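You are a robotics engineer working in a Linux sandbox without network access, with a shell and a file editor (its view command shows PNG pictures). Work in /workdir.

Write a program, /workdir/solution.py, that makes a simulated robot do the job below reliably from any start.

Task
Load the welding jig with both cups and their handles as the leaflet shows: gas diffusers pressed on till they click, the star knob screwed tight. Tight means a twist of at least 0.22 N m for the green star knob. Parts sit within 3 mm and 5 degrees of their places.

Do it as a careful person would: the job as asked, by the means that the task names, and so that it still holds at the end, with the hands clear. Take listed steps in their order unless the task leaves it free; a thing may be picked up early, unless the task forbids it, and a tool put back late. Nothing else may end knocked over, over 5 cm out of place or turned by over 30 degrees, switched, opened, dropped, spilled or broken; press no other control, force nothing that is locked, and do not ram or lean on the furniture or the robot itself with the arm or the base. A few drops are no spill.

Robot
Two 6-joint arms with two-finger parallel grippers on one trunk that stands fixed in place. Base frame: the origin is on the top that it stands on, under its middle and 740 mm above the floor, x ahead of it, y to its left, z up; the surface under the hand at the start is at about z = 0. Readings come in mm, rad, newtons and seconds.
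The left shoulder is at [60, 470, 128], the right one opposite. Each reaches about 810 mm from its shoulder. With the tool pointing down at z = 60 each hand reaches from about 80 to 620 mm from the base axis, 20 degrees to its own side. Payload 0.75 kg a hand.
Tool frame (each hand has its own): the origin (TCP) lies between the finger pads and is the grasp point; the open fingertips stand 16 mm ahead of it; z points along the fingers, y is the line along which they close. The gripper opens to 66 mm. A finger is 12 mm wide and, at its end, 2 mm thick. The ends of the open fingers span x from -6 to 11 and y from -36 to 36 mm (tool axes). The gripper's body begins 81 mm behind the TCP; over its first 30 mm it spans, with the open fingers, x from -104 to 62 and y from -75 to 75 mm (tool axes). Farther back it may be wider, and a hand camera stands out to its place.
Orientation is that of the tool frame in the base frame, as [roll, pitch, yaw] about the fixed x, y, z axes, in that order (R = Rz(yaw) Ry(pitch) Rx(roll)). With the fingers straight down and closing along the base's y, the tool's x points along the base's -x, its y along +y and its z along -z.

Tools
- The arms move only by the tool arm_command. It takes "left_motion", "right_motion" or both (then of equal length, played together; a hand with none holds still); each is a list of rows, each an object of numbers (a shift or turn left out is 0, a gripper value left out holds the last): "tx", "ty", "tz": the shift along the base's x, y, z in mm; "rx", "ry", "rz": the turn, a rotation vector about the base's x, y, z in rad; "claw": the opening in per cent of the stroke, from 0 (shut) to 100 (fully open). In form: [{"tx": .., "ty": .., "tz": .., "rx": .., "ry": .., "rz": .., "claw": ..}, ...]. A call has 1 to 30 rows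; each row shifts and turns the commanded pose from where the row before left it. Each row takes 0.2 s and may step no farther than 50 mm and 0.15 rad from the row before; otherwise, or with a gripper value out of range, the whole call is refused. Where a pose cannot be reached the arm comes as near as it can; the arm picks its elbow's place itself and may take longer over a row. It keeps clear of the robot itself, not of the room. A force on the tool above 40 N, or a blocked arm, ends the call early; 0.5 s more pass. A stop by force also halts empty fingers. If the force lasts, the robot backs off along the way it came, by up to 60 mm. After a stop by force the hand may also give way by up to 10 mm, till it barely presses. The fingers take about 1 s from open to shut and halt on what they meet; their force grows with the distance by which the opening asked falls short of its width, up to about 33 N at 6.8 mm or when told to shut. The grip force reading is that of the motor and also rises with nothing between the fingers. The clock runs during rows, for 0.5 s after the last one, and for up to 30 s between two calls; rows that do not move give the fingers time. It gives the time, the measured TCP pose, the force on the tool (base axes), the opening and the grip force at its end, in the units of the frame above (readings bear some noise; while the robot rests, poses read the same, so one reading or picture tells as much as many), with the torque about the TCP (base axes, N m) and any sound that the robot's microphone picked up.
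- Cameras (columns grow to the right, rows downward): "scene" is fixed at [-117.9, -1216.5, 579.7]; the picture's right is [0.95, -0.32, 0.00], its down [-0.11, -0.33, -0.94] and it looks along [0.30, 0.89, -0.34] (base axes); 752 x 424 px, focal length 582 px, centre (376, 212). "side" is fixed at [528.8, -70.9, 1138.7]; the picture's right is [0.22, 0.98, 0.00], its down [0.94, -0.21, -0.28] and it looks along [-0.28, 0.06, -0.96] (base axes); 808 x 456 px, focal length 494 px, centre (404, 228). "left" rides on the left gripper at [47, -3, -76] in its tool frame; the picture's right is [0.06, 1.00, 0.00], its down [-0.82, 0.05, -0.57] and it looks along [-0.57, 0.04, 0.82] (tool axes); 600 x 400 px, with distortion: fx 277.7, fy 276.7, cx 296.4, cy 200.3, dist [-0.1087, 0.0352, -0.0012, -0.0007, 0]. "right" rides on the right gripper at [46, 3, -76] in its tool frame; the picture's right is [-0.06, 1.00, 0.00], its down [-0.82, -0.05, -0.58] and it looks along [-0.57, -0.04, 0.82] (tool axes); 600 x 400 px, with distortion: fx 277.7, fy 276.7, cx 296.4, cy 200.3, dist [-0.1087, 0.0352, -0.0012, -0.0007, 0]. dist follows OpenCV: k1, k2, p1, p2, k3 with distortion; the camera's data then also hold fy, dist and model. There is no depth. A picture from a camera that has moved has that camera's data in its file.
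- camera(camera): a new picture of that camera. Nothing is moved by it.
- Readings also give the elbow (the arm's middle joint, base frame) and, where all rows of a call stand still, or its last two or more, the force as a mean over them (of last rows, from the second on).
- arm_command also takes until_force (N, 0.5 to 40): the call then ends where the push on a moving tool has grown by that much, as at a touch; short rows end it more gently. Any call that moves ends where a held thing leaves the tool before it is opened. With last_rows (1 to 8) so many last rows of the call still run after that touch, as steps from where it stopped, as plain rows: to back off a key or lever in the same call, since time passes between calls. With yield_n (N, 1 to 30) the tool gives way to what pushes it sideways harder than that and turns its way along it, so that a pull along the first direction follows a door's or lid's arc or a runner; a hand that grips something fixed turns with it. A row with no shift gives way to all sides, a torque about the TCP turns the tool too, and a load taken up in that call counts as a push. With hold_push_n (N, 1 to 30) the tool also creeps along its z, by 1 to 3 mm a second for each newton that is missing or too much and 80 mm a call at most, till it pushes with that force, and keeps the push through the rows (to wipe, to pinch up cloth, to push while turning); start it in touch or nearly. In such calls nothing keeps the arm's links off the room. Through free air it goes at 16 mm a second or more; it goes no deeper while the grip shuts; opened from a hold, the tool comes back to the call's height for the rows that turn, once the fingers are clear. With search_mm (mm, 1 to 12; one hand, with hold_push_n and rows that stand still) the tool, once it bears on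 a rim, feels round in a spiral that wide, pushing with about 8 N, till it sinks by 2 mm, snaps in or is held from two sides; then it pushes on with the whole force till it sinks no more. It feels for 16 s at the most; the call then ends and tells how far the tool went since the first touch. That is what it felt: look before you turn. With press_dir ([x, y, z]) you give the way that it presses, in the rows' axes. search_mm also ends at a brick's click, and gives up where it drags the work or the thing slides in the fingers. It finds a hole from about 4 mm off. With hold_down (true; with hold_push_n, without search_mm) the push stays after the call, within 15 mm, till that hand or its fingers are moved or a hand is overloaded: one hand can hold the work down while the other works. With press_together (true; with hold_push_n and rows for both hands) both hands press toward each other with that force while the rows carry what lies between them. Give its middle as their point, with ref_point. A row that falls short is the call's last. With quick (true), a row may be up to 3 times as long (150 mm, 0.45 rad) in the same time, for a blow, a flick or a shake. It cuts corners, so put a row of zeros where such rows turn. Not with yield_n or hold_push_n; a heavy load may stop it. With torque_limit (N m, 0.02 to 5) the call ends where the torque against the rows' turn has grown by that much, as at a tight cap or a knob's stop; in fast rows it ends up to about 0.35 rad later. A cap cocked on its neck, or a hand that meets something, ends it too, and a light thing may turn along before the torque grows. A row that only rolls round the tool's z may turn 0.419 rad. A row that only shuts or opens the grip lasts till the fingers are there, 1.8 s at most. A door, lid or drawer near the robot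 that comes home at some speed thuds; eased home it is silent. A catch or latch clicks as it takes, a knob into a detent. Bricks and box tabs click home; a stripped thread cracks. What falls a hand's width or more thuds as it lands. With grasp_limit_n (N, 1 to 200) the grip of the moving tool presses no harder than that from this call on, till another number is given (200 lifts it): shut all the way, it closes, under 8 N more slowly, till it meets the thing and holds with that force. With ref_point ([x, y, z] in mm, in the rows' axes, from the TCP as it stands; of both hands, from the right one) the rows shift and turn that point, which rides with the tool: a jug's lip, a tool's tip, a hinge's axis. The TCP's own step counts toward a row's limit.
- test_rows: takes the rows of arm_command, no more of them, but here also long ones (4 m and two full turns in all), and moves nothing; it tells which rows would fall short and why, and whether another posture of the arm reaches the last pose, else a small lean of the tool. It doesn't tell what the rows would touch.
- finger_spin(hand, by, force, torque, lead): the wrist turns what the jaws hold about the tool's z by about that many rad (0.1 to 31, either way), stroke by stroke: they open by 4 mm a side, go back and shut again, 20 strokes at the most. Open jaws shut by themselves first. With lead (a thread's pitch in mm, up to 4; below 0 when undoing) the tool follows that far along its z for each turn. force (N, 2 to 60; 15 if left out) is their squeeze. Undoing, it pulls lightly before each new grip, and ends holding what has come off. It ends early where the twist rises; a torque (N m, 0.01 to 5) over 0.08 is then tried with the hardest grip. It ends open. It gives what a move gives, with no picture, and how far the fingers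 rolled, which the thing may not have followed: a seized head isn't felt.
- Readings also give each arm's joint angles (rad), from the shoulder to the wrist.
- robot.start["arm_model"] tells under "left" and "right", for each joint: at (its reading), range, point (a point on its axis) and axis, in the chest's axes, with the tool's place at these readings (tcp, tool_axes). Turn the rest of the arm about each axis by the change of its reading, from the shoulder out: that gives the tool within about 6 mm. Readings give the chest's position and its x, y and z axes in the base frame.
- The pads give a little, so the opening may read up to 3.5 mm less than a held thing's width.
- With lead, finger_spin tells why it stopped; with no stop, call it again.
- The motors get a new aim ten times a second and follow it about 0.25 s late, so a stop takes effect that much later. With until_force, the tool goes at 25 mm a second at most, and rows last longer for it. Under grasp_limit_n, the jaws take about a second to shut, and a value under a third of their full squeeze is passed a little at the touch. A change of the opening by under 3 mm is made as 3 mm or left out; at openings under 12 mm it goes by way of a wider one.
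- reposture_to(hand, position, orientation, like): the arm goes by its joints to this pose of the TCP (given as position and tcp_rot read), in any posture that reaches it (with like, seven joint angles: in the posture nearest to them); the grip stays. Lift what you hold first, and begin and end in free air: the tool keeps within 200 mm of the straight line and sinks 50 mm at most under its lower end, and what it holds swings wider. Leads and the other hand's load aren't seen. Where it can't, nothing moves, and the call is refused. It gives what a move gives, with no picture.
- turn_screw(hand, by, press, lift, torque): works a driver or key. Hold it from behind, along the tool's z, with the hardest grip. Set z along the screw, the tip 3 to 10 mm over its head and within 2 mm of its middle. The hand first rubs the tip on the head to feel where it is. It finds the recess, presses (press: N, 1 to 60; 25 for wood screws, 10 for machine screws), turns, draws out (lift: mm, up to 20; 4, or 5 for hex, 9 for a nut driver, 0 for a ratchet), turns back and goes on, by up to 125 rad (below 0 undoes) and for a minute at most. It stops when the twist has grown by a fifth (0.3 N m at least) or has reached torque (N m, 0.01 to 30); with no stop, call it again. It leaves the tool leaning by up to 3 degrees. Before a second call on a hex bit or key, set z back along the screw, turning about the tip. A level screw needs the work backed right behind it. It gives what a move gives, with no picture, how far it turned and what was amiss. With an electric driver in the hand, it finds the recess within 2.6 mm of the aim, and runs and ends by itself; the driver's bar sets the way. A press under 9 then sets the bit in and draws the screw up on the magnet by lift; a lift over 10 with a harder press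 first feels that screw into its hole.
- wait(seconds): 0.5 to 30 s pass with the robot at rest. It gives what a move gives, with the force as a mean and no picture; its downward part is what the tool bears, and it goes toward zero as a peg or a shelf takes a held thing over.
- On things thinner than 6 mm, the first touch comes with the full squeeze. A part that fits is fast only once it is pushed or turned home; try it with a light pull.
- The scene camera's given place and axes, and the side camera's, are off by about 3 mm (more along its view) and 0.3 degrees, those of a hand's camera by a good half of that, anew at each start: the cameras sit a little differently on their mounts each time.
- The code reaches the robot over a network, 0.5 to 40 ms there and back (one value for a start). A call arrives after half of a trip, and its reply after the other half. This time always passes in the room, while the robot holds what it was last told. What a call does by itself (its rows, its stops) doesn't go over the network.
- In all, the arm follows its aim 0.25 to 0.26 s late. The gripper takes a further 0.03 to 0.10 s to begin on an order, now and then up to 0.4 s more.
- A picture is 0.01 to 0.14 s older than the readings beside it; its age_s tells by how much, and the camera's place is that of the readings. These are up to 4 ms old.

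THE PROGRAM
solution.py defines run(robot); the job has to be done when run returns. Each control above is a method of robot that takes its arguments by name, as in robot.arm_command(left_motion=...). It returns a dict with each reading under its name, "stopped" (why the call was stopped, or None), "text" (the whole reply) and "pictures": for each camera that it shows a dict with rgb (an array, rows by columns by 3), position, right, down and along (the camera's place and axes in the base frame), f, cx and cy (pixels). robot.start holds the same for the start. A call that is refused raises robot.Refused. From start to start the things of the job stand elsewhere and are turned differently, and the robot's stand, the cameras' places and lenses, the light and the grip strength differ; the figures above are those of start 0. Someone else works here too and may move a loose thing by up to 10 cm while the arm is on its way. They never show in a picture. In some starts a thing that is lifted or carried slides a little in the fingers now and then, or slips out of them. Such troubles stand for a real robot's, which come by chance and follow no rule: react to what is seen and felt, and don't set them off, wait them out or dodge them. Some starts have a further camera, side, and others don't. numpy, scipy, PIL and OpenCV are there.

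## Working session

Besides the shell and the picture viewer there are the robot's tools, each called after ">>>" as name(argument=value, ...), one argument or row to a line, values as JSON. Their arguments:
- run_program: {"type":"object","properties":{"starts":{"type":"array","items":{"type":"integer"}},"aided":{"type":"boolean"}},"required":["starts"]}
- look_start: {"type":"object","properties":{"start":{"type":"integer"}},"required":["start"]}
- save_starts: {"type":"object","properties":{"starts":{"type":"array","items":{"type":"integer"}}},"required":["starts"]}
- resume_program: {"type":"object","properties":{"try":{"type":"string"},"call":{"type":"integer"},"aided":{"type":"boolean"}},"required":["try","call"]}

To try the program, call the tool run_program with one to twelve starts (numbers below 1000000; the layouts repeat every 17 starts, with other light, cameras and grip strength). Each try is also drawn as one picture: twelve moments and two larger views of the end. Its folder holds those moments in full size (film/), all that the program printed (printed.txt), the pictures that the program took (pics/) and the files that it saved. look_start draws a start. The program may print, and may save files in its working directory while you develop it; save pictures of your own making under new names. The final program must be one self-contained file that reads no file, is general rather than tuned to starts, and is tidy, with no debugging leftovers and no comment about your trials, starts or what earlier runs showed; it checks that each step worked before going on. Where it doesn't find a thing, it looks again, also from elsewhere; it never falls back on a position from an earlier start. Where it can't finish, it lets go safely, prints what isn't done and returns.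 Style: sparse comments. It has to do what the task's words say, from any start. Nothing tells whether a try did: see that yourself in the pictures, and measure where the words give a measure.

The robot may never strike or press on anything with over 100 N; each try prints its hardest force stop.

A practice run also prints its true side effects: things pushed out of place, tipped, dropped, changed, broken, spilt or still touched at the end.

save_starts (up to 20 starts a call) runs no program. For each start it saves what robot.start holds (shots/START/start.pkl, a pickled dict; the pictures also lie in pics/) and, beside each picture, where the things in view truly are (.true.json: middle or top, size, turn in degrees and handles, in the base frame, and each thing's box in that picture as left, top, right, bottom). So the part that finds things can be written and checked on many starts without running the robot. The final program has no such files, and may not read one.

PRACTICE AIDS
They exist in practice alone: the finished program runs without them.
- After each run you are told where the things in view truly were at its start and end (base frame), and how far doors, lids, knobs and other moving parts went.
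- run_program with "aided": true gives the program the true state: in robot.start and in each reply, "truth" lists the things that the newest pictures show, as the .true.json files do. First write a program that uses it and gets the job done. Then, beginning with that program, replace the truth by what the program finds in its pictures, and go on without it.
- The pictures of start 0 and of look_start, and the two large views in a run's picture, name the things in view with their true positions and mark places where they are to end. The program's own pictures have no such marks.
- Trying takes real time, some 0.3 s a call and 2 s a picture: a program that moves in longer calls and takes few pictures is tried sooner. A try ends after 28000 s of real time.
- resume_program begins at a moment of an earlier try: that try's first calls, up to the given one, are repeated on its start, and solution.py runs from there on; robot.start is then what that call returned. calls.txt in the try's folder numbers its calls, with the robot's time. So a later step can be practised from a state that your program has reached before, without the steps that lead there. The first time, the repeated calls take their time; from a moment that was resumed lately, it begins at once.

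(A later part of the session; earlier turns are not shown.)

```bash
cd /workdir && cat src/d_vision.py src/e_kin.py
```

```text
# ---------------------------------------------------------------- vision

BENCH_CHROMA = np.array([0.19, 0.23])


def chroma(rgb):
    logs = np.log(rgb + 8.0)
    return logs[..., 0] - logs[..., 1], logs[..., 1] - logs[..., 2]


def likeness(tone, rgb, level):
    """How well white-balanced colours fit a material, from 0 to 1; level is the bench's brightness."""
    a, b = chroma(rgb)
    light = rgb.mean(-1) / level
    if tone == "red":
        return ramp(a - 0.8 * np.maximum(b, 0), 0.2, 0.6)
    if tone == "green":
        return ramp(-a, 0.1, 0.5) * ramp(b, 0.0, 0.25)
    if tone == "blue":
        return ramp(-a - b, 0.15, 0.6) * ramp(-b, 0.0, 0.15)
    if tone == "copper":
        return ramp(a + 0.5 * b, 0.45, 0.8) * ramp(a - 0.3 * b, 0.1, 0.25) * ramp(b - 0.4 * a, -0.05, 0.15)
    if tone == "brass":
        return ramp(b, 0.3, 0.55) * ramp(a - 0.25 * b, 0.42, 0.28) * ramp(a, -0.1, 0.05)
    if tone == "plate":
        return ramp(a + b, 0.4, 0.2) * ramp(a + b, -0.4, -0.2) * ramp(light, 0.4, 0.9)
    if tone == "bench":
        return ramp(np.hypot(a - BENCH_CHROMA[0], b - BENCH_CHROMA[1]), 0.15, 0.08) * ramp(light, 0.4, 0.6)
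    if tone == "paper":
        return ramp(a + b, 0.4, 0.25) * ramp(light, 1.3, 1.7)
    if tone == "grey":
        return ramp(a + b, 0.42, 0.22) * ramp(a + b, -0.4, -0.2) * ramp(a, -0.3, -0.15)
    if tone == "dark":
        return ramp(np.log(light + 0.05), 0.5, -1.3)
    raise ValueError(tone)


class View:
    """One picture with its camera; pose is the camera's place in the base frame."""

    def __init__(self, picture):
        self.pixels = picture["rgb"]
        self.size = np.array(self.pixels.shape[1::-1])
        self.focal = np.array([picture["f"], picture.get("fy", picture["f"])])
        self.centre = np.array([picture["cx"], picture["cy"]]) - 0.5
        self.dist = np.array(picture.get("dist", np.zeros(5)), float)
        self.pose = shift(*picture["position"])
        self.pose[:3, :3] = Rotation.from_matrix(np.c_[picture["right"], picture["down"], picture["along"]]).as_matrix()
        self.gain, self.level = np.ones(3, np.float32), 85.0
        self.screens = []

    @property
    @functools.lru_cache(4)
    def rgb(self):
        return np.float32(self.pixels)

    def project(self, P):
        x, y = (P[..., i] / np.maximum(P[..., 2], 1.0) for i in (0, 1))
        k1, k2, p1, p2, _ = self.dist
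        r2 = np.minimum(x * x + y * y, 4.0)
        k = 1 + k1 * r2 + k2 * r2 * r2
        u = x * k + 2 * p1 * x * y + p2 * (r2 + 2 * x * x)
        v = y * k + p1 * (r2 + 2 * y * y) + 2 * p2 * x * y
        return np.stack([u, v], -1) * self.focal + self.centre

    def on_level(self, uv, z):
        """World points at height z that show at these pixels."""
        K = np.array([[self.focal[0], 0, self.centre[0]], [0, self.focal[1], self.centre[1]], [0, 0, 1]])
        xy = cv2.undistortPoints(np.reshape(uv, (-1, 1, 2)).astype(float), K, self.dist)[:, 0]
        rays = np.c_[xy, np.ones(len(xy))] @ self.pose[:3, :3].T
        return self.pose[:3, 3] + rays * (self.pose[2, 3] - z) / np.maximum(-rays[:, 2:], 0.01)

    def shows(self, P, border=3.0, screens=()):
        """Which points (camera frame) lie in the picture and behind neither finger nor screen."""
        uv = self.project(P)
        ok = (P[:, 2] > 0.4 * norm(P[:, :2], axis=1)) & ((uv > border) & (uv < self.size - 1 - border)).all(1)
        for shape, T in [*self.screens, *screens]:
            if ok.any():
                back = inv(T)
                ok[ok] = ~shape.hides(back[:3, 3], apply(back, P[ok]), grow=1.0)
        return ok

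    def sample(self, uv):
        uv = uv.astype(np.float32)
        return cv2.remap(self.rgb, uv[..., 0], uv[..., 1], cv2.INTER_LINEAR, borderMode=cv2.BORDER_REPLICATE) * self.gain


class Trace:
    """The edges of a shape at pose T (camera frame), and the picture's evidence across each of them."""

    STEP = 0.5

    def __init__(self, view, shape, T, reach, screens=()):
        groups = shape.edges(inv(T)[:3, 3])
        e = np.vstack([rows for rows, _ in groups])
        tones = np.concatenate([np.full(len(rows), tone) for rows, tone in groups])
        seen = view.shows(apply(T, e[:, :3]), screens=screens)
        e, self.tones = e[seen], tones[seen]
        self.points = e[:, :3]
        self.uv = view.project(apply(T, self.points))
        if len(e) == 0:
            return
        slope = np.stack([view.project(apply(T, self.points + d)) - self.uv for d in np.eye(3) * 0.01], -1) * 100
        along = np.einsum("nij,nj->ni", slope, e[:, 3:6])
        pixels = norm(along, axis=1) + 1e-9
        along /= pixels[:, None]
        self.normal = along[:, ::-1] * [1, -1]
        self.normal *= np.sign(np.einsum("ni,nij,nj->n", self.normal, slope, e[:, 6:9]))[:, None]
        g = np.einsum("ni,nij->nj", self.normal, slope)
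        self.jacobian = np.c_[g, np.cross(self.points, g)]
        self.weight = np.minimum(pixels * e[:, 9], 6.0) / 6.0
        self.offsets = np.arange(-reach - 3, reach + 3.01, self.STEP)
        line = self.uv[:, None] + self.offsets[None, :, None] * self.normal[:, None]
        colours = sum(view.sample(line + k * along[:, None]) for k in (-1.2, 0, 1.2)) / 3
        colours = cv2.GaussianBlur(colours, (7, 1), 1.0)
        self.contrast = norm(np.gradient(colours, axis=1), axis=2) / (colours.mean(2) + 0.3 * view.level)
        self.slope = norm(np.gradient(colours, axis=1), axis=2)
        gate = np.full(self.contrast.shape, 0.7)
        for tone in set(self.tones):
            rows = self.tones == tone
            if tone == "ridge":
                half = int(np.clip(round(0.5 * np.median(norm(g, axis=1))), 1, 3))
                light = cv2.blur(colours[rows].mean(2), (2 * half - 1, 1))
                flanks = np.array([np.roll(light, way * (2 * half + 2), 1) for way in SIDES])
                ridge = np.maximum(light - flanks.max(0), 0) / (light + 0.3 * view.level) * 0.6
                gleams = cv2.dilate(ridge, np.ones((1, 4 * half + 9))) > 0.025
                self.contrast[rows] = np.where(gleams, ridge, 0.4 * self.contrast[rows])
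                self.slope[rows] = np.where(gleams, 2 * light - flanks.sum(0), self.slope[rows])
            elif tone != "any":
                fits = likeness(tone, colours[rows], view.level)
                gate[rows] = ramp(np.roll(fits, 4, 1) - np.roll(fits, -4, 1), 0.03, 0.3)
        self.evidence = (0.4 + 0.6 * gate) * ramp(self.contrast / (self.contrast + 0.05), 0.2, 0.8)
        self.evidence[:, :6] = self.evidence[:, -6:] = 0

    def peaks(self):
        """Offset and strength of the three best edge candidates across each point."""
        s = self.slope
        left, right = np.roll(s, 1, 1), np.roll(s, -1, 1)
        strength = np.where((s >= left) & (s > right), self.evidence, 0)
        at = self.offsets + self.STEP * 0.5 * (right - left) / np.maximum(2 * s - left - right, 1e-6)
        best = np.argsort(-strength, axis=1)[:, :3]
        return np.take_along_axis(at, best, 1).clip(-200, 200), np.take_along_axis(strength, best, 1)


class Fit:
    """Pose of a shape in the camera frame. spread (6 x k) spans how far the guess may be off."""

    def __init__(self, view, shape, guess, spread, screens=(), tries=300):
        self.view, self.shape, self.guess, self.screens = view, shape, guess, screens
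        self.spread = np.diag(spread) if np.ndim(spread) == 1 else spread
        self.pose, self.support, self.length, self.score, self.info = guess, 0.0, 0.0, -np.inf, np.zeros((6, 6))
        trace = Trace(view, shape, guess, 1, screens)
        if len(trace.uv) < 12:
            return
        reach = float(np.clip(2.5 * np.percentile(norm(trace.jacobian @ self.spread, axis=1), 80), 4, 45))
        for x in self.stage(np.zeros(self.spread.shape[1]), reach, tries):
            for narrower in [0.4 * reach] * (reach > 15) + [min(reach, 5), 3]:
                x = self.stage(x, narrower, tries // 2, last=narrower == 3)[0]

    def stage(self, x, reach, tries, last=False):
        """Searches reach pixels round the pose x; gives the best few distinct results."""
        trace = Trace(self.view, self.shape, self.guess @ from_twist(self.spread @ x), reach, self.screens)
        if len(trace.uv) < 12:
            return [x]
        at, strength = trace.peaks()
        J = trace.jacobian @ self.spread
        metric = J.T @ J / len(J)
        starts = np.zeros((1, len(x)))
        if reach > 5:
            scatter = np.linalg.cholesky(inv(np.eye(len(x)) + metric / (0.6 * reach) ** 2))
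            starts = np.vstack([starts, np.random.default_rng(0).normal(size=(tries, len(x))) @ scatter.T * 1.2])
            miss = at[None] - (starts @ J.T)[..., None]
            score = (strength / (1 + (miss / (0.15 * reach)) ** 2)).max(2) @ trace.weight
            starts = starts[np.r_[0, np.argsort(-score)[:8]]]
        widths = np.geomspace(max(0.25 * reach, 1.0), 0.7, 8 if reach > 5 else 4)
        runs = sorted((self.descend(J, at, strength, trace.weight, x, dx, widths) for dx in starts), key=lambda r: -r[0])
        score, dx, weight, miss = runs[0]
        if last and score > self.score:
            self.score, self.pose = score, self.guess @ from_twist(self.spread @ (x + dx))
            self.trace, self.hit = trace, (np.abs(miss) < 1.2) & (weight > 0.05 * trace.weight)
            self.length = 6 * trace.weight.sum()
            self.support = trace.weight[self.hit].sum() / trace.weight.sum()
            self.info = trace.jacobian.T @ (trace.jacobian * weight[:, None])
        distinct = []
        for other, dx, _, _ in runs:
            if other >= score - 0.3 * abs(score) and all((dx - d) @ metric @ (dx - d) > 4 for d in distinct):
                distinct.append(dx)
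        return [x + dx for dx in distinct[:3]]

    def share_of(self, tone):
        """How much of the fitted shape's face shows this tone."""
        P = apply(self.pose, self.shape.skin(2.5))
        uv = self.view.project(P[self.view.shows(P, screens=self.screens)])
        return likeness(tone, self.view.sample(uv[None]), self.view.level).mean() if len(uv) else 0.0

    @staticmethod
    def descend(J, at, strength, length, x, dx, widths):
        rows = np.arange(len(J))
        for width in widths:
            miss = at - (J @ dx)[:, None]
            pull = strength / (1 + (miss / width) ** 2) ** 2
            best = pull.argmax(1)
            miss, weight = miss[rows, best], pull[rows, best] * length * (0.7 / width) ** 2
            dx = dx + np.linalg.solve(J.T @ (J * weight[:, None]) + np.eye(len(x)), J.T @ (weight * miss) - x - dx)
        return weight.sum() - 0.5 * (x + dx) @ (x + dx), dx, weight, miss


# ---------------------------------------------------------------- kinematics

UPPER_ARM = np.array([59.55, 0.0, 300.0])
FOREARM, HAND = 300.0, 199.7


def forward(shoulder, q):
    T = shift(*shoulder) @ turn(z=q[0]) @ turn(y=q[1]) @ shift(*UPPER_ARM) @ turn(y=q[2]) @ shift(z=FOREARM)
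    return T @ turn(z=q[3]) @ turn(y=q[4]) @ turn(z=q[5]) @ shift(z=HAND)


def jacobian(q, point):
    here = forward(UP, q) @ shift(*point)
    return np.array([gap(here, forward(UP, q + dq) @ shift(*point)) for dq in np.eye(6) * 1e-4]).T * 1e4


def shoulder_moment(q, mass):
    """Mass times reach (kg m) of the arm and its load. From about 1.4 on, the shoulder cannot lift them."""
    elbow = apply(turn(y=q[1]), UPPER_ARM)[0]
    wrist = elbow + FOREARM * np.sin(q[1] + q[2])
    return (1.12 * elbow + 1.08 * wrist + (0.48 + mass) * forward(UP, [0, *q[1:]])[0, 3]) / 1000


def inverse(shoulder, T):
    """Joint angles for a tool pose, or None where it is out of reach."""
    wrist = T[:3, 3] - HAND * T[:3, 2] - shoulder
    upper, crank = norm(UPPER_ARM), np.arctan2(UPPER_ARM[0], UPPER_ARM[2])
    cos = (wrist @ wrist - upper ** 2 - FOREARM ** 2) / (2 * upper * FOREARM)
    if abs(cos) >= 1:
        return None
    bend, heading = np.arccos(cos), np.arctan2(wrist[1], wrist[0])
    lean = np.arctan2(norm(wrist[:2]), wrist[2]) - np.arctan2(FOREARM * np.sin(bend), upper + FOREARM * cos)
    M = (turn(z=heading) @ turn(y=lean + bend)).T @ T
    return np.array([heading, lean - crank, bend + crank, np.arctan2(M[1, 2], M[0, 2]),
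                     np.arccos(np.clip(M[2, 2], -1, 1)), np.arctan2(M[2, 1], -M[2, 0])])
```

```bash
cd /workdir && cat src/f_arm.py src/g_bench.py
```

```text
# ---------------------------------------------------------------- the arms

HOVER = 70.0


class Trouble(Exception):
    """A step did not work out."""


class Shifted(Trouble):
    """A part is not as planned, but it is known where it is."""


def joint_lag(q):
    """How far each joint rests beyond its command after moving forward (row 0) or backward (row 1)."""
    upper, fore = np.sin(q[1] + 0.2), np.sin(q[1] + q[2])
    return np.array([[-2.6, 0.5 + 5 * upper, -0.5, -2.3, -4, -2.6],
                     [2.6, 22 * upper + 21 * fore, 3.5 + 12 * fore, 2.3, 4, 2.6]]) / 1000


def row(step):
    return dict(zip(("tx", "ty", "tz", "rx", "ry", "rz"), step.tolist()))


class Arm:
    """One arm, steered in the jig's frame. It learns its own errors from pictures of the jig."""

    # joint zeros, base shift and turn, camera mount shift and turn, sag of shoulder and elbow
    DOUBT = np.array([0.005, 0.02, 0.02, 0.06, 0.05, 0.06, 25, 25, 8, 0.002, 0.002, 0.06,
                      1.2, 1.2, 2, 0.003, 0.003, 0.003, 0.004, 0.004])
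    STIFFNESS = np.array([43, 265, 227, 78, 37, 10.4]) * 1000
    DRIFT_GAIN = np.array([0.3, 0.3, 0.5, 0.25, 0.25, 0.2])
    SCATTER = np.array([0.35, 0.35, 0.35, 0.0018, 0.0018, 0.0018])

    def __init__(self, robot, name):
        self.robot, self.name = robot, name
        self.side = 1 if name == "left" else -1
        start = robot.start
        self.shoulder = np.round(np.add(start["chest position"], start["arm_model"][name]["point"][1]))
        self.sounds = ""
        self.note(start)
        self.command = self.read
        self.given_mount = inv(self.read) @ View(start["pictures"][name]).pose
        self.rough_base = np.eye(4)
        self.errors = np.zeros(len(self.DOUBT))
        self.covariance = np.diag(self.DOUBT ** 2)
        self.sightings = []
        self.trim = np.eye(4)
        self.drift = np.zeros(6)
        self.load = 0.0
        self.easy_moment = 1.26
        self.gain, self.level = np.ones(3, np.float32), 85.0

    # ---- state

    def note(self, reply):
        self.reply = reply
        self.read = shift(*reply[self.name + "_position"])
        self.read[:3, :3] = Rotation.from_euler("xyz", reply[self.name + "_tcp_rot"]).as_matrix()
        self.q = inverse(self.shoulder, self.read)
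        if self.q is None:
            self.q = np.delete(reply[self.name + "_joint angles"], 2) * [-self.side, 1, 1, -self.side, 1, -self.side]
        self.opening = reply[self.name + "_finger_gap"]
        self.twist = -self.read[:3, 2] @ reply[self.name + "_torque"]
        self.sounds += str(reply.get("heard", ""))

    def base(self, errors=None):
        return from_twist((self.errors if errors is None else errors)[6:12]) @ self.rough_base

    def mount(self, errors=None):
        return self.given_mount @ from_twist((self.errors if errors is None else errors)[12:18])

    @staticmethod
    def joint_errors(q, errors):
        fore = np.sin(q[1] + q[2])
        return errors[:6] + [0, errors[18] * (np.sin(q[1] + 0.2) + fore), errors[19] * fore, 0, 0, 0]

    def model(self, q, errors=None):
        errors = self.errors if errors is None else errors
        return self.base(errors) @ forward(self.shoulder, q + self.joint_errors(q, errors))

    @property
    def pose(self):
        return self.model(self.q) @ self.trim

    @property
    def clicked(self):
        return "snap" in self.sounds or "click" in self.sounds

    @property
    def foot(self):
        return apply(self.base(), self.shoulder)

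    @property
    def parked(self):
        return self.from_polar(0, 210, 290, roll=1.2 * self.side)

    def joints_for(self, T):
        q = inverse(self.shoulder, inv(self.base()) @ T @ inv(self.trim))
        return None if q is None else q - self.joint_errors(q - self.errors[:6], self.errors)

    def ease(self, T):
        """How far (rad) the nearest joint stays from its limit at tool pose T; below 0 if out of reach."""
        q = self.joints_for(T)
        if q is None:
            return -1.0
        return min((q - [-2.9, -1.7, 0.68, -2.0, 0.25, -2.98]).min(), ([2.9, 1.19, 3.0, 2.0, 2.15, 2.98] - q).min())

    def effort(self, T, mass):
        """A cost for holding a mass at tool pose T."""
        q = self.joints_for(T)
        return (max(shoulder_moment(q, mass) - self.easy_moment, 0) / 0.05) ** 2 + 0.15 * abs(q[5])

    # ---- self-calibration

    def look(self):
        view = View(self.robot.camera(camera=self.name)["pictures"][self.name])
        view.gain, view.level = self.gain, self.level
        view.screens = [(finger_screen(self.opening), inv(self.mount()))]
        view.pose = self.pose @ self.mount()
        return view

    def sighting_error(self, q, seen, errors):
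        """q is None for a sighting of the fingers."""
        camera = self.mount(errors) if q is None else self.model(q, errors) @ self.mount(errors)
        return to_twist(inv(camera @ seen))

    def sighting_slope(self, q, seen):
        now = self.sighting_error(q, seen, self.errors)
        steps = np.diag(self.DOUBT * 1e-3)
        return now, np.array([self.sighting_error(q, seen, self.errors + s) - now for s in steps]).T / np.diag(steps)

    def scatter(self, q):
        return respread(self.model(q), self.SCATTER)

    def jig_spread(self):
        _, J = self.sighting_slope(self.q, inv(self.model(self.q) @ self.mount()))
        S = 1.5 * self.scatter(self.q)
        return np.linalg.cholesky(J @ self.covariance @ J.T + S @ S.T + 1e-10 * np.eye(6))

    def learn(self, q, fit):
        """Takes in a fit of the jig at joint angles q, or of the fingers (q is None)."""
        S = np.diag([0.3, 0.3, 0.3, 0.002, 0.002, 0.002]) if q is None else self.scatter(q)
        weight = np.linalg.solve(np.eye(6) + fit.info @ S @ S.T, fit.info)
        self.sightings.append([q, fit.pose, weight, None])
        early = len(self.sightings) <= 12
        for _ in range(2 if early else 1):
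            for sighting in self.sightings if early else self.sightings[-1:]:
                error, J = self.sighting_slope(*sighting[:2])
                sighting[3] = J.T @ sighting[2] @ np.c_[J, J @ self.errors - error]
            total = sum(sighting[3] for sighting in self.sightings)
            self.covariance = inv(total[:, :-1] + np.diag(self.DOUBT ** -2.0))
            self.errors = self.covariance @ total[:, -1]

    # ---- motion

    def call(self, tool, **arguments):
        try:
            self.note(getattr(self.robot, tool)(**arguments))
        except self.robot.Refused as refusal:
            raise Trouble(f"the {self.name} arm refused: {refusal}") from None
        return self.reply

    def anchor(self):
        """Makes the commanded pose known exactly. Only in free air."""
        angles = Rotation.from_matrix(self.read[:3, :3]).as_euler("xyz")
        command = shift(z=4) @ self.read
        with contextlib.suppress(Trouble):
            self.call("reposture_to", hand=self.name, position=command[:3, 3].tolist(), orientation=angles.tolist(),
                      like=self.reply[self.name + "_joint angles"])
            self.command, self.drift = command, np.zeros(6)

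    def rows_to(self, commands):
        rows = []
        for last, command in zip([self.command, *commands], commands):
            step = gap(last, command)
            count = int(max(norm(step[:3]) / 49, norm(step[3:]) / 0.148)) + 1
            rows += [row(step / count) for _ in range(count)]
        return rows

    def play(self, commands, opening=None, **options):
        """Sends commanded poses (as the robot reads them) row by row."""
        rows = self.rows_to(commands)
        if opening is not None:
            rows[0]["claw"] = float(np.clip(100 * opening / STROKE, 0, 100))
        for first in range(0, len(rows), 30):
            reply = self.call("arm_command", **{self.name + "_motion": rows[first:first + 30]}, **options)
            if reply["stopped"] or "out of reach" in reply["text"]:
                self.command = self.command_for(self.q, 0)
                miss = gap(self.command, commands[-1])
                if not reply["stopped"] and norm(miss[:3]) < 6 and norm(miss[3:]) < 0.1:
                    return
                self.easy_moment -= 0.04 * ("force" in str(reply["stopped"]) and shoulder_moment(self.q, 0) > 1)
                raise Trouble(f"the {self.name} arm stopped: {reply['stopped'] or 'out of reach'}")
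        self.command = commands[-1]

    def command_for(self, q, way):
        """The command that brings the joints to rest at q, each moving its way (1, -1, or 0 to stay)."""
        forth, back = joint_lag(q)
        sag = -self.load * jacobian(q, PAD)[2] / self.STIFFNESS if self.load else 0
        return moved(forward(self.shoulder, q - sag - (forth + back) / 2 - way * (forth - back) / 2), -self.drift)

    def follow(self, path, free=True, **options):
        """Moves through joint positions, leading each joint by its friction, and eases off at the end."""
        at, way, commands = self.q.copy(), np.zeros(6), []
        for q in path:
            moving = np.abs(q - at) > 0.0005
            at, way = np.where(moving, q, at), np.where(moving, np.sign(q - at), way)
            commands.append(self.command_for(q, way))
        self.play(commands + commands[-1:] * 2 + [self.command_for(path[-1], 0)], **options)
        if free:
            most = np.array([2, 2, 4, 0.006, 0.006, 0.006])
            self.drift += np.clip(gap(forward(self.shoulder, path[-1]), self.read), -most, most) * self.DRIFT_GAIN

    def glide(self, poses, **options):
        path = [self.joints_for(T) for T in poses]
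        if any(q is None for q in path):
            raise Trouble(f"the {self.name} arm cannot reach")
        self.follow(path, **options)

    def line(self, T, step=25.0, **options):
        self.glide(between(self.pose, T, step), **options)

    def lift(self, mass):
        """Lifts a load clear. A hard-pressed shoulder cannot start again, so it halts only with strength to spare."""
        path = [self.q - [0, angle, 0, 0, 0, 0] for angle in np.arange(0.02, 0.45, 0.02)]
        path = [q for q in path if shoulder_moment(q, mass) > self.easy_moment + 0.04]
        if len(path) > 3:
            self.follow(path)
        else:
            self.line(shift(z=25) @ self.pose, step=12)

    def withdraw(self, length):
        """Backs off along the fingers, as far as the arm reaches."""
        way = between(self.pose, self.pose @ shift(z=-length), 15)
        with contextlib.suppress(Trouble):
            self.glide(list(itertools.takewhile(lambda T: self.ease(T) > -0.03, way)) or [self.pose])

    def grip(self, opening):
        self.play([self.command], opening)

    def roll(self, angle, advance=0.0, **options):
        """Turns the hand about its own axis; tells whether it got all the way."""
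        count, axis = int(abs(angle) / 0.41) + 1, self.command[:3, 2]
        rows = [row(np.r_[axis * advance, axis * angle] / count)] * count
        stopped = self.call("arm_command", **{self.name + "_motion": rows}, **options)["stopped"]
        self.command = self.command_for(self.q, 0) if stopped else self.command @ shift(z=advance) @ turn(z=angle)
        return not stopped

    def crowding(self, T, opening):
        """A cost for coming this near to the robot's own body; infinite where the controller would not allow it."""
        trunk, hover = self.base()[:2, 3], T @ shift(z=-HOVER)
        to_foot, to_trunk = self.foot[:2] - T[:2, 3], trunk - T[:2, 3]
        if norm(to_foot) > 205 and min(norm(to_trunk), norm(trunk - apply(hover, -HAND * UP)[:2])) > 135:
            return 0.0
        nearer = min(to_foot, to_trunk, key=norm)
        heading, _, _, _, _, roll = self.polar(T)
        ever_nearer = [shift(*(step * nearer / norm(nearer))) @ T for step in (-2, 3, 8)]
        path = [self.joints_for(P) for P in (self.from_polar(heading, 300, 220, roll=roll), hover, *ever_nearer)]
        if any(q is None for q in path):
            return np.inf
        way = [self.command] + [self.command_for(q, 0) for q in [(self.q + path[0]) / 2, *path]]
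        rows = [dict(row(gap(A, B)), claw=100 * opening / STROKE) for A, B in zip(way, way[1:])]
        try:
            text = self.robot.test_rows(**{self.name + "_motion": rows})["text"]
        except self.robot.Refused:
            return np.inf
        short = re.search(r"row (\d+): [^;]*body", text)
        return {"6": 1.5, "5": 4.0}.get(short[1], np.inf) if short else 0.0

    def settle(self, T, point, tolerance, tries=4):
        """Nudges until point (tool frame) is where tool pose T puts it."""
        for _ in range(tries):
            error = gap(self.pose @ shift(*point), T @ shift(*point))
            dbg('nudge', error)
            if norm(error[:2]) < tolerance and abs(error[2]) < 1.2 and norm(error[3:]) < 0.02:
                return
            self.glide([T])

    def polar(self, T):
        """Heading, radius and height about the shoulder, two leans, and the roll of the hand."""
        x, y, _ = T[:3, 3] - self.foot
        heading = np.arctan2(y, x)
        local = turn(z=-heading) @ T
        axis = np.cross(-UP, local[:3, 2])
        lean = axis / (norm(axis) + 1e-12) * np.arccos(np.clip(-local[2, 2], -1, 1))
        roll = -yaw_of(turn(*-lean) @ local @ DOWN.T)
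        q = self.joints_for(T)
        near = roll if q is None else q[5]
        return np.array([heading, np.hypot(x, y), T[2, 3], lean[0], lean[1], near + wrap(roll - near)])

    def from_polar(self, heading, radius, z, sideways=0.0, inward=0.0, roll=0.0):
        return (shift(*self.foot[:2]) @ turn(z=heading) @ shift(radius, 0, z)
                @ turn(sideways, inward) @ turn(z=-roll) @ DOWN)

    def within_reach(self, polar, elbow=0.0):
        """The pose at these polar values, with the hand leaning, or drawn in, as far as it must be to get there."""
        leans = np.arange(0, 0.9, 0.025)
        for nearer, lean, way in itertools.product(range(0, 100, 10), leans, SIDES):
            T = self.from_polar(*(np.array(polar) - [0, nearer, 0, 0, lean * way, 0]))
            if self.ease(T) > -0.03 and self.joints_for(T)[2] > elbow:
                return T
        return None

    def arc(self, start, end, height):
        """Poses from start up to the height, round the shoulder, and down to end."""
        elbow = min([1.0, *(q[2] for q in map(self.joints_for, (start, end)) if q is not None)])
        a, d = self.polar(start), self.polar(end)
        b, c = a.copy(), d.copy()
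        b[2], c[2] = max(a[2], height), max(d[2], height)
        poses = []
        for first, last in (a, b), (b, c), (c, d):
            way = last - first
            length = norm([way[0] * max(first[1], last[1]), way[1], way[2]])
            count = np.ceil(max(length / 40, norm([way[0] - way[5], way[3], way[4]]) / 0.13, abs(way[0]) / 0.15))
            poses += [self.within_reach(first + way * k / count, elbow) for k in range(1, int(count) + 1)]
        return [T for T in poses[:-1] if T is not None] + [end]


# ---------------------------------------------------------------- finding things on the bench

def from_above(view, plane, xs, ys, screens=()):
    """The picture laid onto the xy plane of a pose, and where that plane shows."""
    X, Y = np.meshgrid(xs, ys, indexing="ij")
    P = apply(inv(view.pose) @ plane, np.stack([X, Y, 0 * X], -1))
    return view.sample(view.project(P)), view.shows(P.reshape(-1, 3), screens=screens).reshape(X.shape)


def balance(arm, view):
    """Sets the camera's white balance and brightness by the bench top."""
    colours = cv2.GaussianBlur(view.rgb[:130] * view.gain, (0, 0), 2).reshape(-1, 3)
    a, b = chroma(colours)
    brown = colours[(a + b > 0.22) & (a + b < 0.8)]
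    if len(brown) > 2000:
        a, b = np.median(chroma(brown), axis=1)
        arm.gain = view.gain = np.float32(view.gain * np.exp([BENCH_CHROMA[0] - a, 0, b - BENCH_CHROMA[1]]))
        arm.level = view.level = float(np.median(brown))


def even_out(colours):
    """Takes the cooler tint out of shadows, as judged by the bench top."""
    warmth = sum(chroma(cv2.GaussianBlur(colours, (0, 0), 1.5))) - BENCH_CHROMA.sum()
    bench = cv2.erode(np.float32(abs(warmth) < 0.14), np.ones((7, 7)))
    tint = cv2.GaussianBlur(warmth * bench, (0, 0), 10) / (cv2.GaussianBlur(bench, (0, 0), 10) + 0.02)
    return colours * np.exp(tint[..., None] * np.float32([-0.55, 0, 0.55]))


def best_rectangle(light, xs, ys, pattern, yaws):
    """Pose at which a pattern, given as a function of its own x and y, best matches a map of the bench."""
    X, Y = np.meshgrid(*[np.arange(-55, 56) * (xs[1] - xs[0])] * 2, indexing="ij")
    found = []
    for yaw in np.radians(yaws):
        weights = pattern(X * np.cos(yaw) + Y * np.sin(yaw), Y * np.cos(yaw) - X * np.sin(yaw))
        score = cv2.filter2D(np.float32(light), -1, np.float32(weights), borderType=cv2.BORDER_CONSTANT)
        i, j = np.unravel_index(score.argmax(), score.shape)
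        found.append((score[i, j], xs[i], ys[j], yaw))
    _, x, y, yaw = max(found)
    return shift(x, y) @ turn(z=yaw)


def spot_plate(view, base):
    def pattern(x, y):
        return 2.0 * ((abs(x) < 65) & (abs(y) < 145)) - ((abs(x) < 95) & (abs(y) < 175))

    xs, ys = np.arange(-50, 600, 5.0), np.arange(-450, 450, 5.0)
    colours, seen = from_above(view, base @ shift(z=PLATE_TOP), xs, ys)
    light = (likeness("plate", colours, view.level) - 0.5) * seen
    return base @ best_rectangle(light, xs, ys, pattern, range(-90, 90, 4))


def spot_leaflet(views):
    def pattern(x, y):
        return 2.0 * ((abs(x - 15) < 15) & (abs(y) < 210)) - ((abs(x) < 30) & (abs(y) < 250))

    xs, ys = np.arange(70, 600, 5.0), np.arange(-550, 550, 5.0)
    paper, count = 0, 0.1
    for view in views:
        colours, seen = from_above(view, np.eye(4), xs, ys, [(JIG, inv(view.pose))])
        paper, count = paper + (likeness("paper", colours, view.level) - 0.4) * seen, count + seen
    return best_rectangle(paper / count, xs, ys, pattern, range(-30, 31))


def silhouette(view, patches):
    """How much of each pixel the patches cover, in a window round them; and the window's corner."""
    outlines = [view.project(apply(inv(view.pose), corners)) for corners in patches]
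    low, high = np.vstack(outlines).min(0), np.vstack(outlines).max(0)
    margin = 2 + 0.15 * (high - low).min()
    corner = np.floor(low - margin).astype(int)
    size = np.ceil(high + margin).astype(int) - corner
    fine = np.zeros(3 * np.minimum(size, 700)[::-1], np.float32)
    for outline in outlines:
        cv2.fillConvexPoly(fine, cv2.convexHull(np.round(3 * (outline - corner) + 1).astype(np.int32)), 1)
    return cv2.resize(fine, None, fx=1 / 3, fy=1 / 3, interpolation=cv2.INTER_AREA), corner


def middle_of(patches):
    return (np.vstack(patches).min(0) + np.vstack(patches).max(0)) / 2


def level_spread(kind, pose, spread):
    """A spread given in the world's axes about the part's centre, as it shows in the part's frame."""
    return respread(inv(pose) @ shift(*kind.centre(pose)), spread)


class Finder:
    """Looks for parts in one picture by their colours and outlines, passing over the things already known."""

    def __init__(self, view, things):
        self.view, self.screens, plates = view, [], []
        for shape, pose in things:
            (plates if shape in (PLATE, FOOT_PLATE) else self.screens).append((shape, inv(view.pose) @ pose))
        uv = np.mgrid[1.5:view.size[0]:4, 1.5:view.size[1]:4].T
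        ground = apply(inv(view.pose), view.on_level(uv, 0))
        self.free = (view.shows(ground, 0, self.screens) & (norm(ground, axis=1) < 750)).reshape(uv.shape[:2])
        self.off_plate = self.free & view.shows(ground, 0, plates).reshape(uv.shape[:2])
        self.colours = np.float16(even_out(cv2.GaussianBlur(view.rgb * view.gain, (0, 0), 0.7)))

    @functools.lru_cache(8)
    def field(self, tone):
        """Where in the picture a part of this tone could be made out."""
        return cv2.resize(np.float32(self.off_plate if tone == "grey" else self.free), tuple(self.view.size))

    @functools.lru_cache(8)
    def tone(self, tone):
        return np.float32(likeness(tone, np.float32(self.colours), self.view.level) * self.field(tone))

    def overlap(self, kind, pose, reach):
        """How well the part's silhouette covers its tone, at best within reach (mm) of pose; and the pose there."""
        view, patches = self.view, kind.patches(pose, self.view.pose[:3, 3])
        middle = middle_of(patches)
        seen = apply(inv(view.pose), middle)
        if not view.shows(seen[None], 0, self.screens)[0]:
            return 0.0, pose
        mask, corner = silhouette(view, patches)
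        slack, rim = int(reach * view.focal[0] / seen[2]) + 1, 2 * int(1.5 + 0.11 * min(mask.shape)) + 1

        def summed(image, weights):
            size = np.array(mask.shape[::-1]) + 2 * slack
            window = cv2.warpAffine(image, np.c_[np.eye(2), slack - corner], tuple(size))
            return cv2.matchTemplate(window, weights, cv2.TM_CCORR)

        tone = self.tone(kind.tone)
        both, area = summed(tone, mask), summed(self.field(kind.tone), mask)
        around = summed(tone, cv2.dilate(mask, cv2.getStructuringElement(cv2.MORPH_ELLIPSE, (rim, rim))))
        score = np.where(area > 0.65 * mask.sum(), both / (area + around - both + 1), 0)
        step = np.array(cv2.minMaxLoc(score)[3]) - slack
        return score.max(), shift(*(view.on_level(view.project(seen) + step, middle[2])[0] - middle)) @ pose

    def blobs(self, kind):
        """Pixels in the middle of patches that have the kind's tone and about its size."""
        mask = cv2.morphologyEx(np.uint8(self.tone(kind.tone) > 0.45), cv2.MORPH_CLOSE, np.ones((5, 5)))
        _, _, stats, centres = cv2.connectedComponentsWithStats(mask)
        depths = apply(inv(self.view.pose), self.view.on_level(centres, kind.height / 2))[:, 2]
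        for (u, v, width, height, area), centre, depth in zip(stats[1:], centres[1:], depths[1:]):
            span = max(width, height) * depth / self.view.focal[0] / max(2 * kind.radius, kind.height)
            around = np.s_[max(v - 9, 0):v + height + 9, max(u - 9, 0):u + width + 9]
            on_bench = kind.tone != "grey" or self.tone("bench")[around].sum() > 0.2 * self.field("grey")[around].sum()
            if 0.25 < span < 2.5 and area > 25 and on_bench:
                yield centre

    def sightings(self, kind, stands):
        """Whatever looks like the kind, resting in one of these stands on the bench or on the jig's plate."""
        for uv in self.blobs(kind):
            on_plate = PLATE.distance(self.view.on_level(uv, PLATE_TOP + 10) * [1, 1, 0.3])[0] < 0
            tried = []
            for stand in shift(z=PLATE_TOP * on_plate) @ np.array(stands):
                middle = middle_of(kind.patches(stand, self.view.pose[:3, 3] - self.view.on_level(uv, 0)[0]))
                guess = shift(*(self.view.on_level(uv, middle[2])[0] - middle)) @ stand
                tried.append(self.overlap(kind, guess, 0.35 * kind.radius + 2))
            overlap, pose = max(tried, key=lambda pair: pair[0])
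            if overlap > 0.3:
                yield self.identify(kind, pose)

    def identify(self, kind, pose):
        turns = range(8 if kind is BLOCK and kind.tilt(pose) < 0.1 else 1)
        return max((self.sharpen(kind, pose @ turn(z=k * np.pi / 4)) for k in turns), key=self.merit)

    def sharpen(self, kind, pose):
        view, centre = self.view, shift(*kind.centre(pose))
        if kind.mirrors(pose):
            turned = (centre @ turn(z=a) @ inv(centre) @ pose for a in np.linspace(-0.2, 0.2, 9))
            pose = max((self.overlap(kind, guess, 8) for guess in turned), key=lambda pair: pair[0])[1]
        spread = level_spread(kind, pose, [2.5, 2.5, 0.5, 1e-4, 1e-4, 0.05 if kind.mirrors(pose) else 0.15])
        fit = Fit(view, kind.shape, inv(view.pose) @ pose, spread, self.screens, tries=100)
        if kind.mirrors(pose):
            quality, pose = self.overlap(kind, pose, 0)[0] ** 2, view.pose @ fit.pose if fit.support > 0.5 else pose
        else:
            quality, pose = fit.support * self.overlap(kind, view.pose @ fit.pose, 0)[0], view.pose @ fit.pose
        return Part(kind, pose, quality, norm(gap(view.pose, pose)[:3]))

    def probe(self, points, tone="any", screens=()):
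        """The colours at those world points where something of this tone could be made out."""
        P = apply(inv(self.view.pose), points)
        u, v = self.view.project(P[self.view.shows(P, screens=screens)]).round().astype(int).T
        return np.float32(self.colours[v, u][self.field(tone)[v, u] > 0.99])

    def merit(self, part):
        """The part's quality, raised where its openings look dark and lowered where they do not."""
        merit, eye = part.quality, (inv(part.pose) @ self.view.pose)[:3, 3]
        for middle, normal, way in np.reshape(part.kind.mouths, (-1, 3, 3)):
            inside, beside = (self.probe(apply(part.pose, middle + np.outer(k, way))) for k in ([-0.3, 0, 0.3], [-1, 1]))
            facing = (eye - middle) @ normal > 0.4 * norm(eye - middle)
            if facing and len(inside) and len(beside) and part.kind.shape.hides(eye, middle[None], -1.0, far=9.0)[0]:
                merit += np.interp(np.log((beside.mean() + 8) / (inside.mean() + 8)), [0.05, 0.45], [-0.3, 0.08])
        return merit


def has_handle(finders, pose):
    """Whether the cup at this pose is a finished mug."""
    strip = [(r, y, 53) for r in (32, 37, 42, 47) for y in (-2, 2)]
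    best = 0.0
    for spin in CUP.spins:
        grey = []
        for finder in finders:
            colours = finder.probe(apply(pose @ spin, strip), "grey", [(CUP.shape, inv(finder.view.pose) @ pose)])
            grey += list(likeness("grey", colours, finder.view.level))
        best = max(best, sum(grey) / (len(grey) + 2))
    return best > 0.6


def gather(finders, kind, stands):
    """Things of one kind over several pictures, the surest first."""
    seen = [part for finder in finders for part in finder.sightings(kind, stands) if part.quality > 0.3]
    things = []
    for part in sorted(seen, key=lambda part: part.distance / part.quality ** 2):
        same = [t for t in things if norm(kind.centre(t.pose) - kind.centre(part.pose)) < 0.04 * part.distance]
        if same:
            same[0].quality += 0.3 * (part.quality - 0.3)
        else:
            things.append(part)
    return sorted(things, key=lambda part: -part.quality)


def likeliest(finders, part):
    """The part as it most likely rests, judged from close pictures taken from several sides."""
    kind, guesses, found = part.kind, [], []
    place = shift(*kind.centre(part.pose)[:2], PLATE_TOP * (apply(part.pose, kind.shape.corners)[:, 2].min() > 8))
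    for stand in kind.stands + kind.falls:
        pose = place @ stand
        weights, poses = zip(*(finder.overlap(kind, pose, 20) for finder in finders))
        pose[:3, 3] = np.average(np.array(poses)[:, :3, 3], 0, np.square(weights) + 1e-6)
        guesses.append((sum(finder.overlap(kind, pose, 2)[0] for finder in finders), pose))
    for _, pose in sorted(guesses, key=lambda pair: -pair[0])[:24]:
        parts = [finder.sharpen(kind, pose) for finder in finders]
        found.append((sum(map(Finder.merit, finders, parts)), max(parts, key=lambda part: part.quality)))
    dbg('likeliest', kind.name, len(finders), [(round(float(m), 2), round(float(p.quality), 2), *p.pose[2, :3].round(1).tolist(), *p.pose[:2, 2].round(1).tolist()) for m, p in sorted(found, key=lambda pair: -pair[0])])
    return max(found, key=lambda pair: pair[0])[1]
```

```bash
cd /workdir && cat src/h_plan.py
```

```text
# ---------------------------------------------------------------- planning

ELBOW_ROOM = 130.0


class Room:
    """Obstacles as a cloud of points."""

    def __init__(self, things):
        self.points = np.vstack([apply(T, shape.skin(4.0 if np.ptp(shape.corners) < 300 else 10.0))
                                 for shape, T in things])

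    def clearance(self, shape, T, floor=0.0, enough=20.0):
        near = norm(self.points - T[:3, 3], axis=1) < norm(shape.corners, axis=1).max() + enough
        P = apply(inv(T), self.points[near & (self.points[:, 2] > floor)])
        least = enough
        for solid in shape.solids:
            near = P[norm(P - solid.centre, axis=1) < solid.radius + least]
            if len(near):
                least = min(least, solid.distance(near).min())
        return least

    def hand_room(self, T, opening):
        """Clearance of the hand at T and on its ways there: along its fingers, and from above."""
        hand = hand_shape(round(opening))
        heights = apply(T, hand.corners)[:, 2]
        least = heights[hand.corners[:, 2] < TIP[2] - 1].min() - 4 if heights.min() > 1.2 else 0.0
        for back, up in (0, 0), (25, 0), (55, 0), (0, 20), (0, 45), (HOVER, 35):
            if least > 0:
                least = min(least, self.clearance(hand, shift(z=up) @ T @ shift(z=-back), heights.min() - 0.5))
        return least


class Grasp:
    """A way to hold a part; pose is the tool's pose in the part's frame, slant the hand's best lean from upright."""

    def __init__(self, hold, lean, flip, short=0.0):
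        point, direction, self.width = hold
        self.pose = (shift(*point) @ turn(z=direction + np.pi / 2 + flip) @ turn(y=lean) @ DOWN
                     @ shift(*-PAD) @ shift(z=-short))
        self.opening = min(STROKE, self.width + 14)
        self.cost, self.slant, self.blind = short / 4, 0.0, False

    def fits(self, opening):
        return max(self.width - 6, 0.2) < opening < self.width + 4


@functools.lru_cache(None)
def grasps_of(kind, seating):
    flips = (0, np.pi) if kind.period else (0,)
    if seating:
        leans = {HANDLE: [-50, -45, -40, -35, 35, 40, 45, 50], BAR: range(-40, 41, 5)}.get(kind, range(-40, 41, 10))
        choices = itertools.product(kind.holds[:1], np.radians(sorted(leans, key=abs)), flips, [0])
    else:
        shorts = [0, 5, 11] if kind is BLOCK else [0, 4]
        choices = itertools.product(kind.holds, np.radians(range(-180, 180, 10)), flips, shorts)
    grasps = []
    for hold, lean, flip, short in choices:
        grasp = Grasp(hold, lean, flip, short)
        if kind is HANDLE and seating:
            # Taken lying and seated on end, so the hand leans half of that turn. It is pinched just
            # clear of its upper bend, and best with the camera above it.
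            grasp.slant = 0.75
            grasp.pose = shift(y=15 * (abs(lean) - grasp.slant) * np.sign(grasp.pose[1, 2])) @ grasp.pose
            grasp.cost += 1.5 * (grasp.pose[2, 0] > 0)
        if kind is CUP:
            # Only its rim can be tracked, and only from above.
            grasp.blind = apply(grasp.pose, CAMERA)[2] < kind.height + 25
            grasp.cost += 4 * grasp.blind
        grasps.append(grasp)
    return [grasp for grasp in grasps if not (seating and grasp.blind)]


Move = collections.namedtuple("Move", "cost arm grasp part source target seat", defaults=[None] * 6)
NO_MOVE = Move(np.inf)


def cheapest(moves):
    return min(moves, key=lambda move: move.cost, default=NO_MOVE)


class Planner:
    """Finds how to take one part to a seat, if need be by way of a free spot on the bench."""

    def __init__(self, arms, room, part, seats):
        self.arms, self.room, self.part, self.kind, self.seats = arms, room, part, part.kind, seats
        self.taking, self.seating = map(functools.lru_cache(None), (self.taking, self.seating))

    def stance(self, arm, grasp, pose, rise=30, bound=np.inf):
        """Of the equivalent poses of the part, the one that the arm reaches best with this grasp, and its cost."""
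        poses, ranked = pose @ np.array(self.kind.spins), []
        for pose, T in zip(poses, poses @ grasp.pose):
            lean = 2 * abs(np.pi - tilt_of(T) - grasp.slant) + 8 * abs(T[2, 1])
            if T[2, 2] < -0.4 and abs(T[2, 1]) < 0.4 and lean < bound and arm.ease(T) > 0:
                ease = min(arm.ease(P) for P in (T, shift(z=rise) @ T, T @ shift(z=-HOVER)))
                if ease > 0:
                    ranked.append((lean + 3 * ramp(ease, 0.25, 0) + arm.effort(T, self.kind.mass), len(ranked), pose))
        best = np.inf, None
        for cost, _, pose in sorted(ranked):
            if cost >= bound:
                break
            clear = self.room.hand_room(pose @ grasp.pose, grasp.opening)
            cost += 5 * ramp(clear, 14, 3)
            if clear > 3 and cost < bound:
                cost += arm.crowding(pose @ grasp.pose, grasp.opening)
                if cost < bound:
                    best, bound = (cost, pose), cost
        return best

    def taking(self, arm, grasp):
        return self.stance(arm, grasp, self.part.pose)

    def seating(self, arm, grasp, k):
        rise = max(self.kind.touch, self.kind.detour[1]) - self.kind.rest + 15
        return self.stance(arm, grasp, shift(z=self.kind.rest) @ self.seats[k], rise)

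    def direct(self, k):
        """The best single move to seat number k."""
        best = NO_MOVE
        for grasp, arm in itertools.product(grasps_of(self.kind, True), self.arms):
            if self.kind.tilt(self.part.pose) < 0.3 and grasp.cost + self.taking(arm, grasp)[0] < best.cost:
                (first, source), (second, target) = self.taking(arm, grasp), self.seating(arm, grasp, k)
                cost = grasp.cost + first + second
                if cost < best.cost:
                    best = Move(cost, arm, grasp, self.part, source, target, shift(z=-self.kind.rest) @ target)
        return best

    def ways(self, arm, seating):
        """The grasps that serve to seat the part, or else to take it, with their costs."""
        ways = []
        for grasp in grasps_of(self.kind, seating):
            ends = [self.seating(arm, grasp, k) for k in range(len(self.seats))] if seating else [self.taking(arm, grasp)]
            ways.append((grasp.cost + min(cost for cost, _ in ends), grasp))
        return sorted((way for way in ways if way[0] < np.inf), key=lambda way: way[0])

    def leg(self, arm, ways, pose, bound):
        """The cheapest of these ways that also works with the part at pose."""
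        best = np.inf, None, None
        for cost, grasp in ways:
            if cost < bound:
                more, stance = self.stance(arm, grasp, pose, bound=bound - cost)
                if cost + more < bound:
                    best, bound = (cost + more, grasp, stance), cost + more
        return best

    def free_spots(self, arms, shunned=(np.inf, 0)):
        left, right = (arm.foot[:2] for arm in self.arms)
        ahead = (left - right)[::-1] * [1, -1] / norm(left - right)
        spots = np.array([right + t * (left - right) + d * ahead for t in np.linspace(0, 1, 95) for d in range(0, 420, 8)])
        spots = spots[norm(spots - shunned, axis=1) > ELBOW_ROOM]
        clear = cKDTree(self.room.points[:, :2]).query(spots)[0] - self.kind.radius
        reach = np.array([norm(spots - arm.foot[:2], axis=1) for arm in arms])
        cost = (ramp(reach, 380, 700).sum(0) * 4 + ramp(reach, 280, 150).sum(0) * 3 + 3 * ramp(clear, 70, 10)
                + norm(spots - self.part.pose[:2, 3], axis=1) / 1000)
        chosen = []
        for k in np.argsort(cost):
            if len(chosen) < 8 and clear[k] > 13 and all(norm(spots[k] - spot) > 45 for spot in chosen):
                chosen.append(spots[k])
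        return chosen

    def relay(self, bound=np.inf):
        """The first of two moves, after which the part lies better for one of the arms."""
        best, extra = NO_MOVE, 3.0
        for first, second in itertools.product(self.arms, repeat=2):
            takes, gives = self.ways(first, False), self.ways(second, True)
            for spot in self.free_spots({first, second}) if takes and gives else ():
                for stand in self.kind.stands[::2]:
                    if extra + takes[0][0] + gives[0][0] + 1 < bound:
                        pose = shift(*spot) @ stand
                        onward = extra + self.leg(second, gives, pose, bound - extra - takes[0][0])[0]
                        cost, grasp, target = self.leg(first, takes, pose, min(bound, 99) - onward)
                        if cost + onward < bound:
                            bound = cost + onward
                            best = Move(bound, first, grasp, self.part, self.taking(first, grasp)[1], target)
        return best

    def shunt(self, shunned):
        """A move to a free spot away from the shunned one, leaving the part upright or else easy to raise."""
        best, kind = NO_MOVE, self.kind
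        for extra, arm in itertools.product((0, 8), self.arms):
            takes = self.ways(arm, False)
            for spot in self.free_spots([arm], shunned) if takes else ():
                outward = (spot - arm.foot[:2]) / norm(spot - arm.foot[:2])
                lying = [fall for fall in kind.falls if kind.tilt(fall) < 2 and fall[:2, 2] @ outward > 0.4]
                for pose in (shift(*spot) @ stand for stand in (lying if extra else kind.stands)[::2]):
                    cost, grasp, target = self.leg(arm, takes, pose, best.cost - extra - 0.5)
                    if extra + cost < best.cost and self.room.clearance(kind.shape, pose) > 8:
                        best = Move(extra + cost, arm, grasp, self.part, self.taking(arm, grasp)[1], target)
        return best
```

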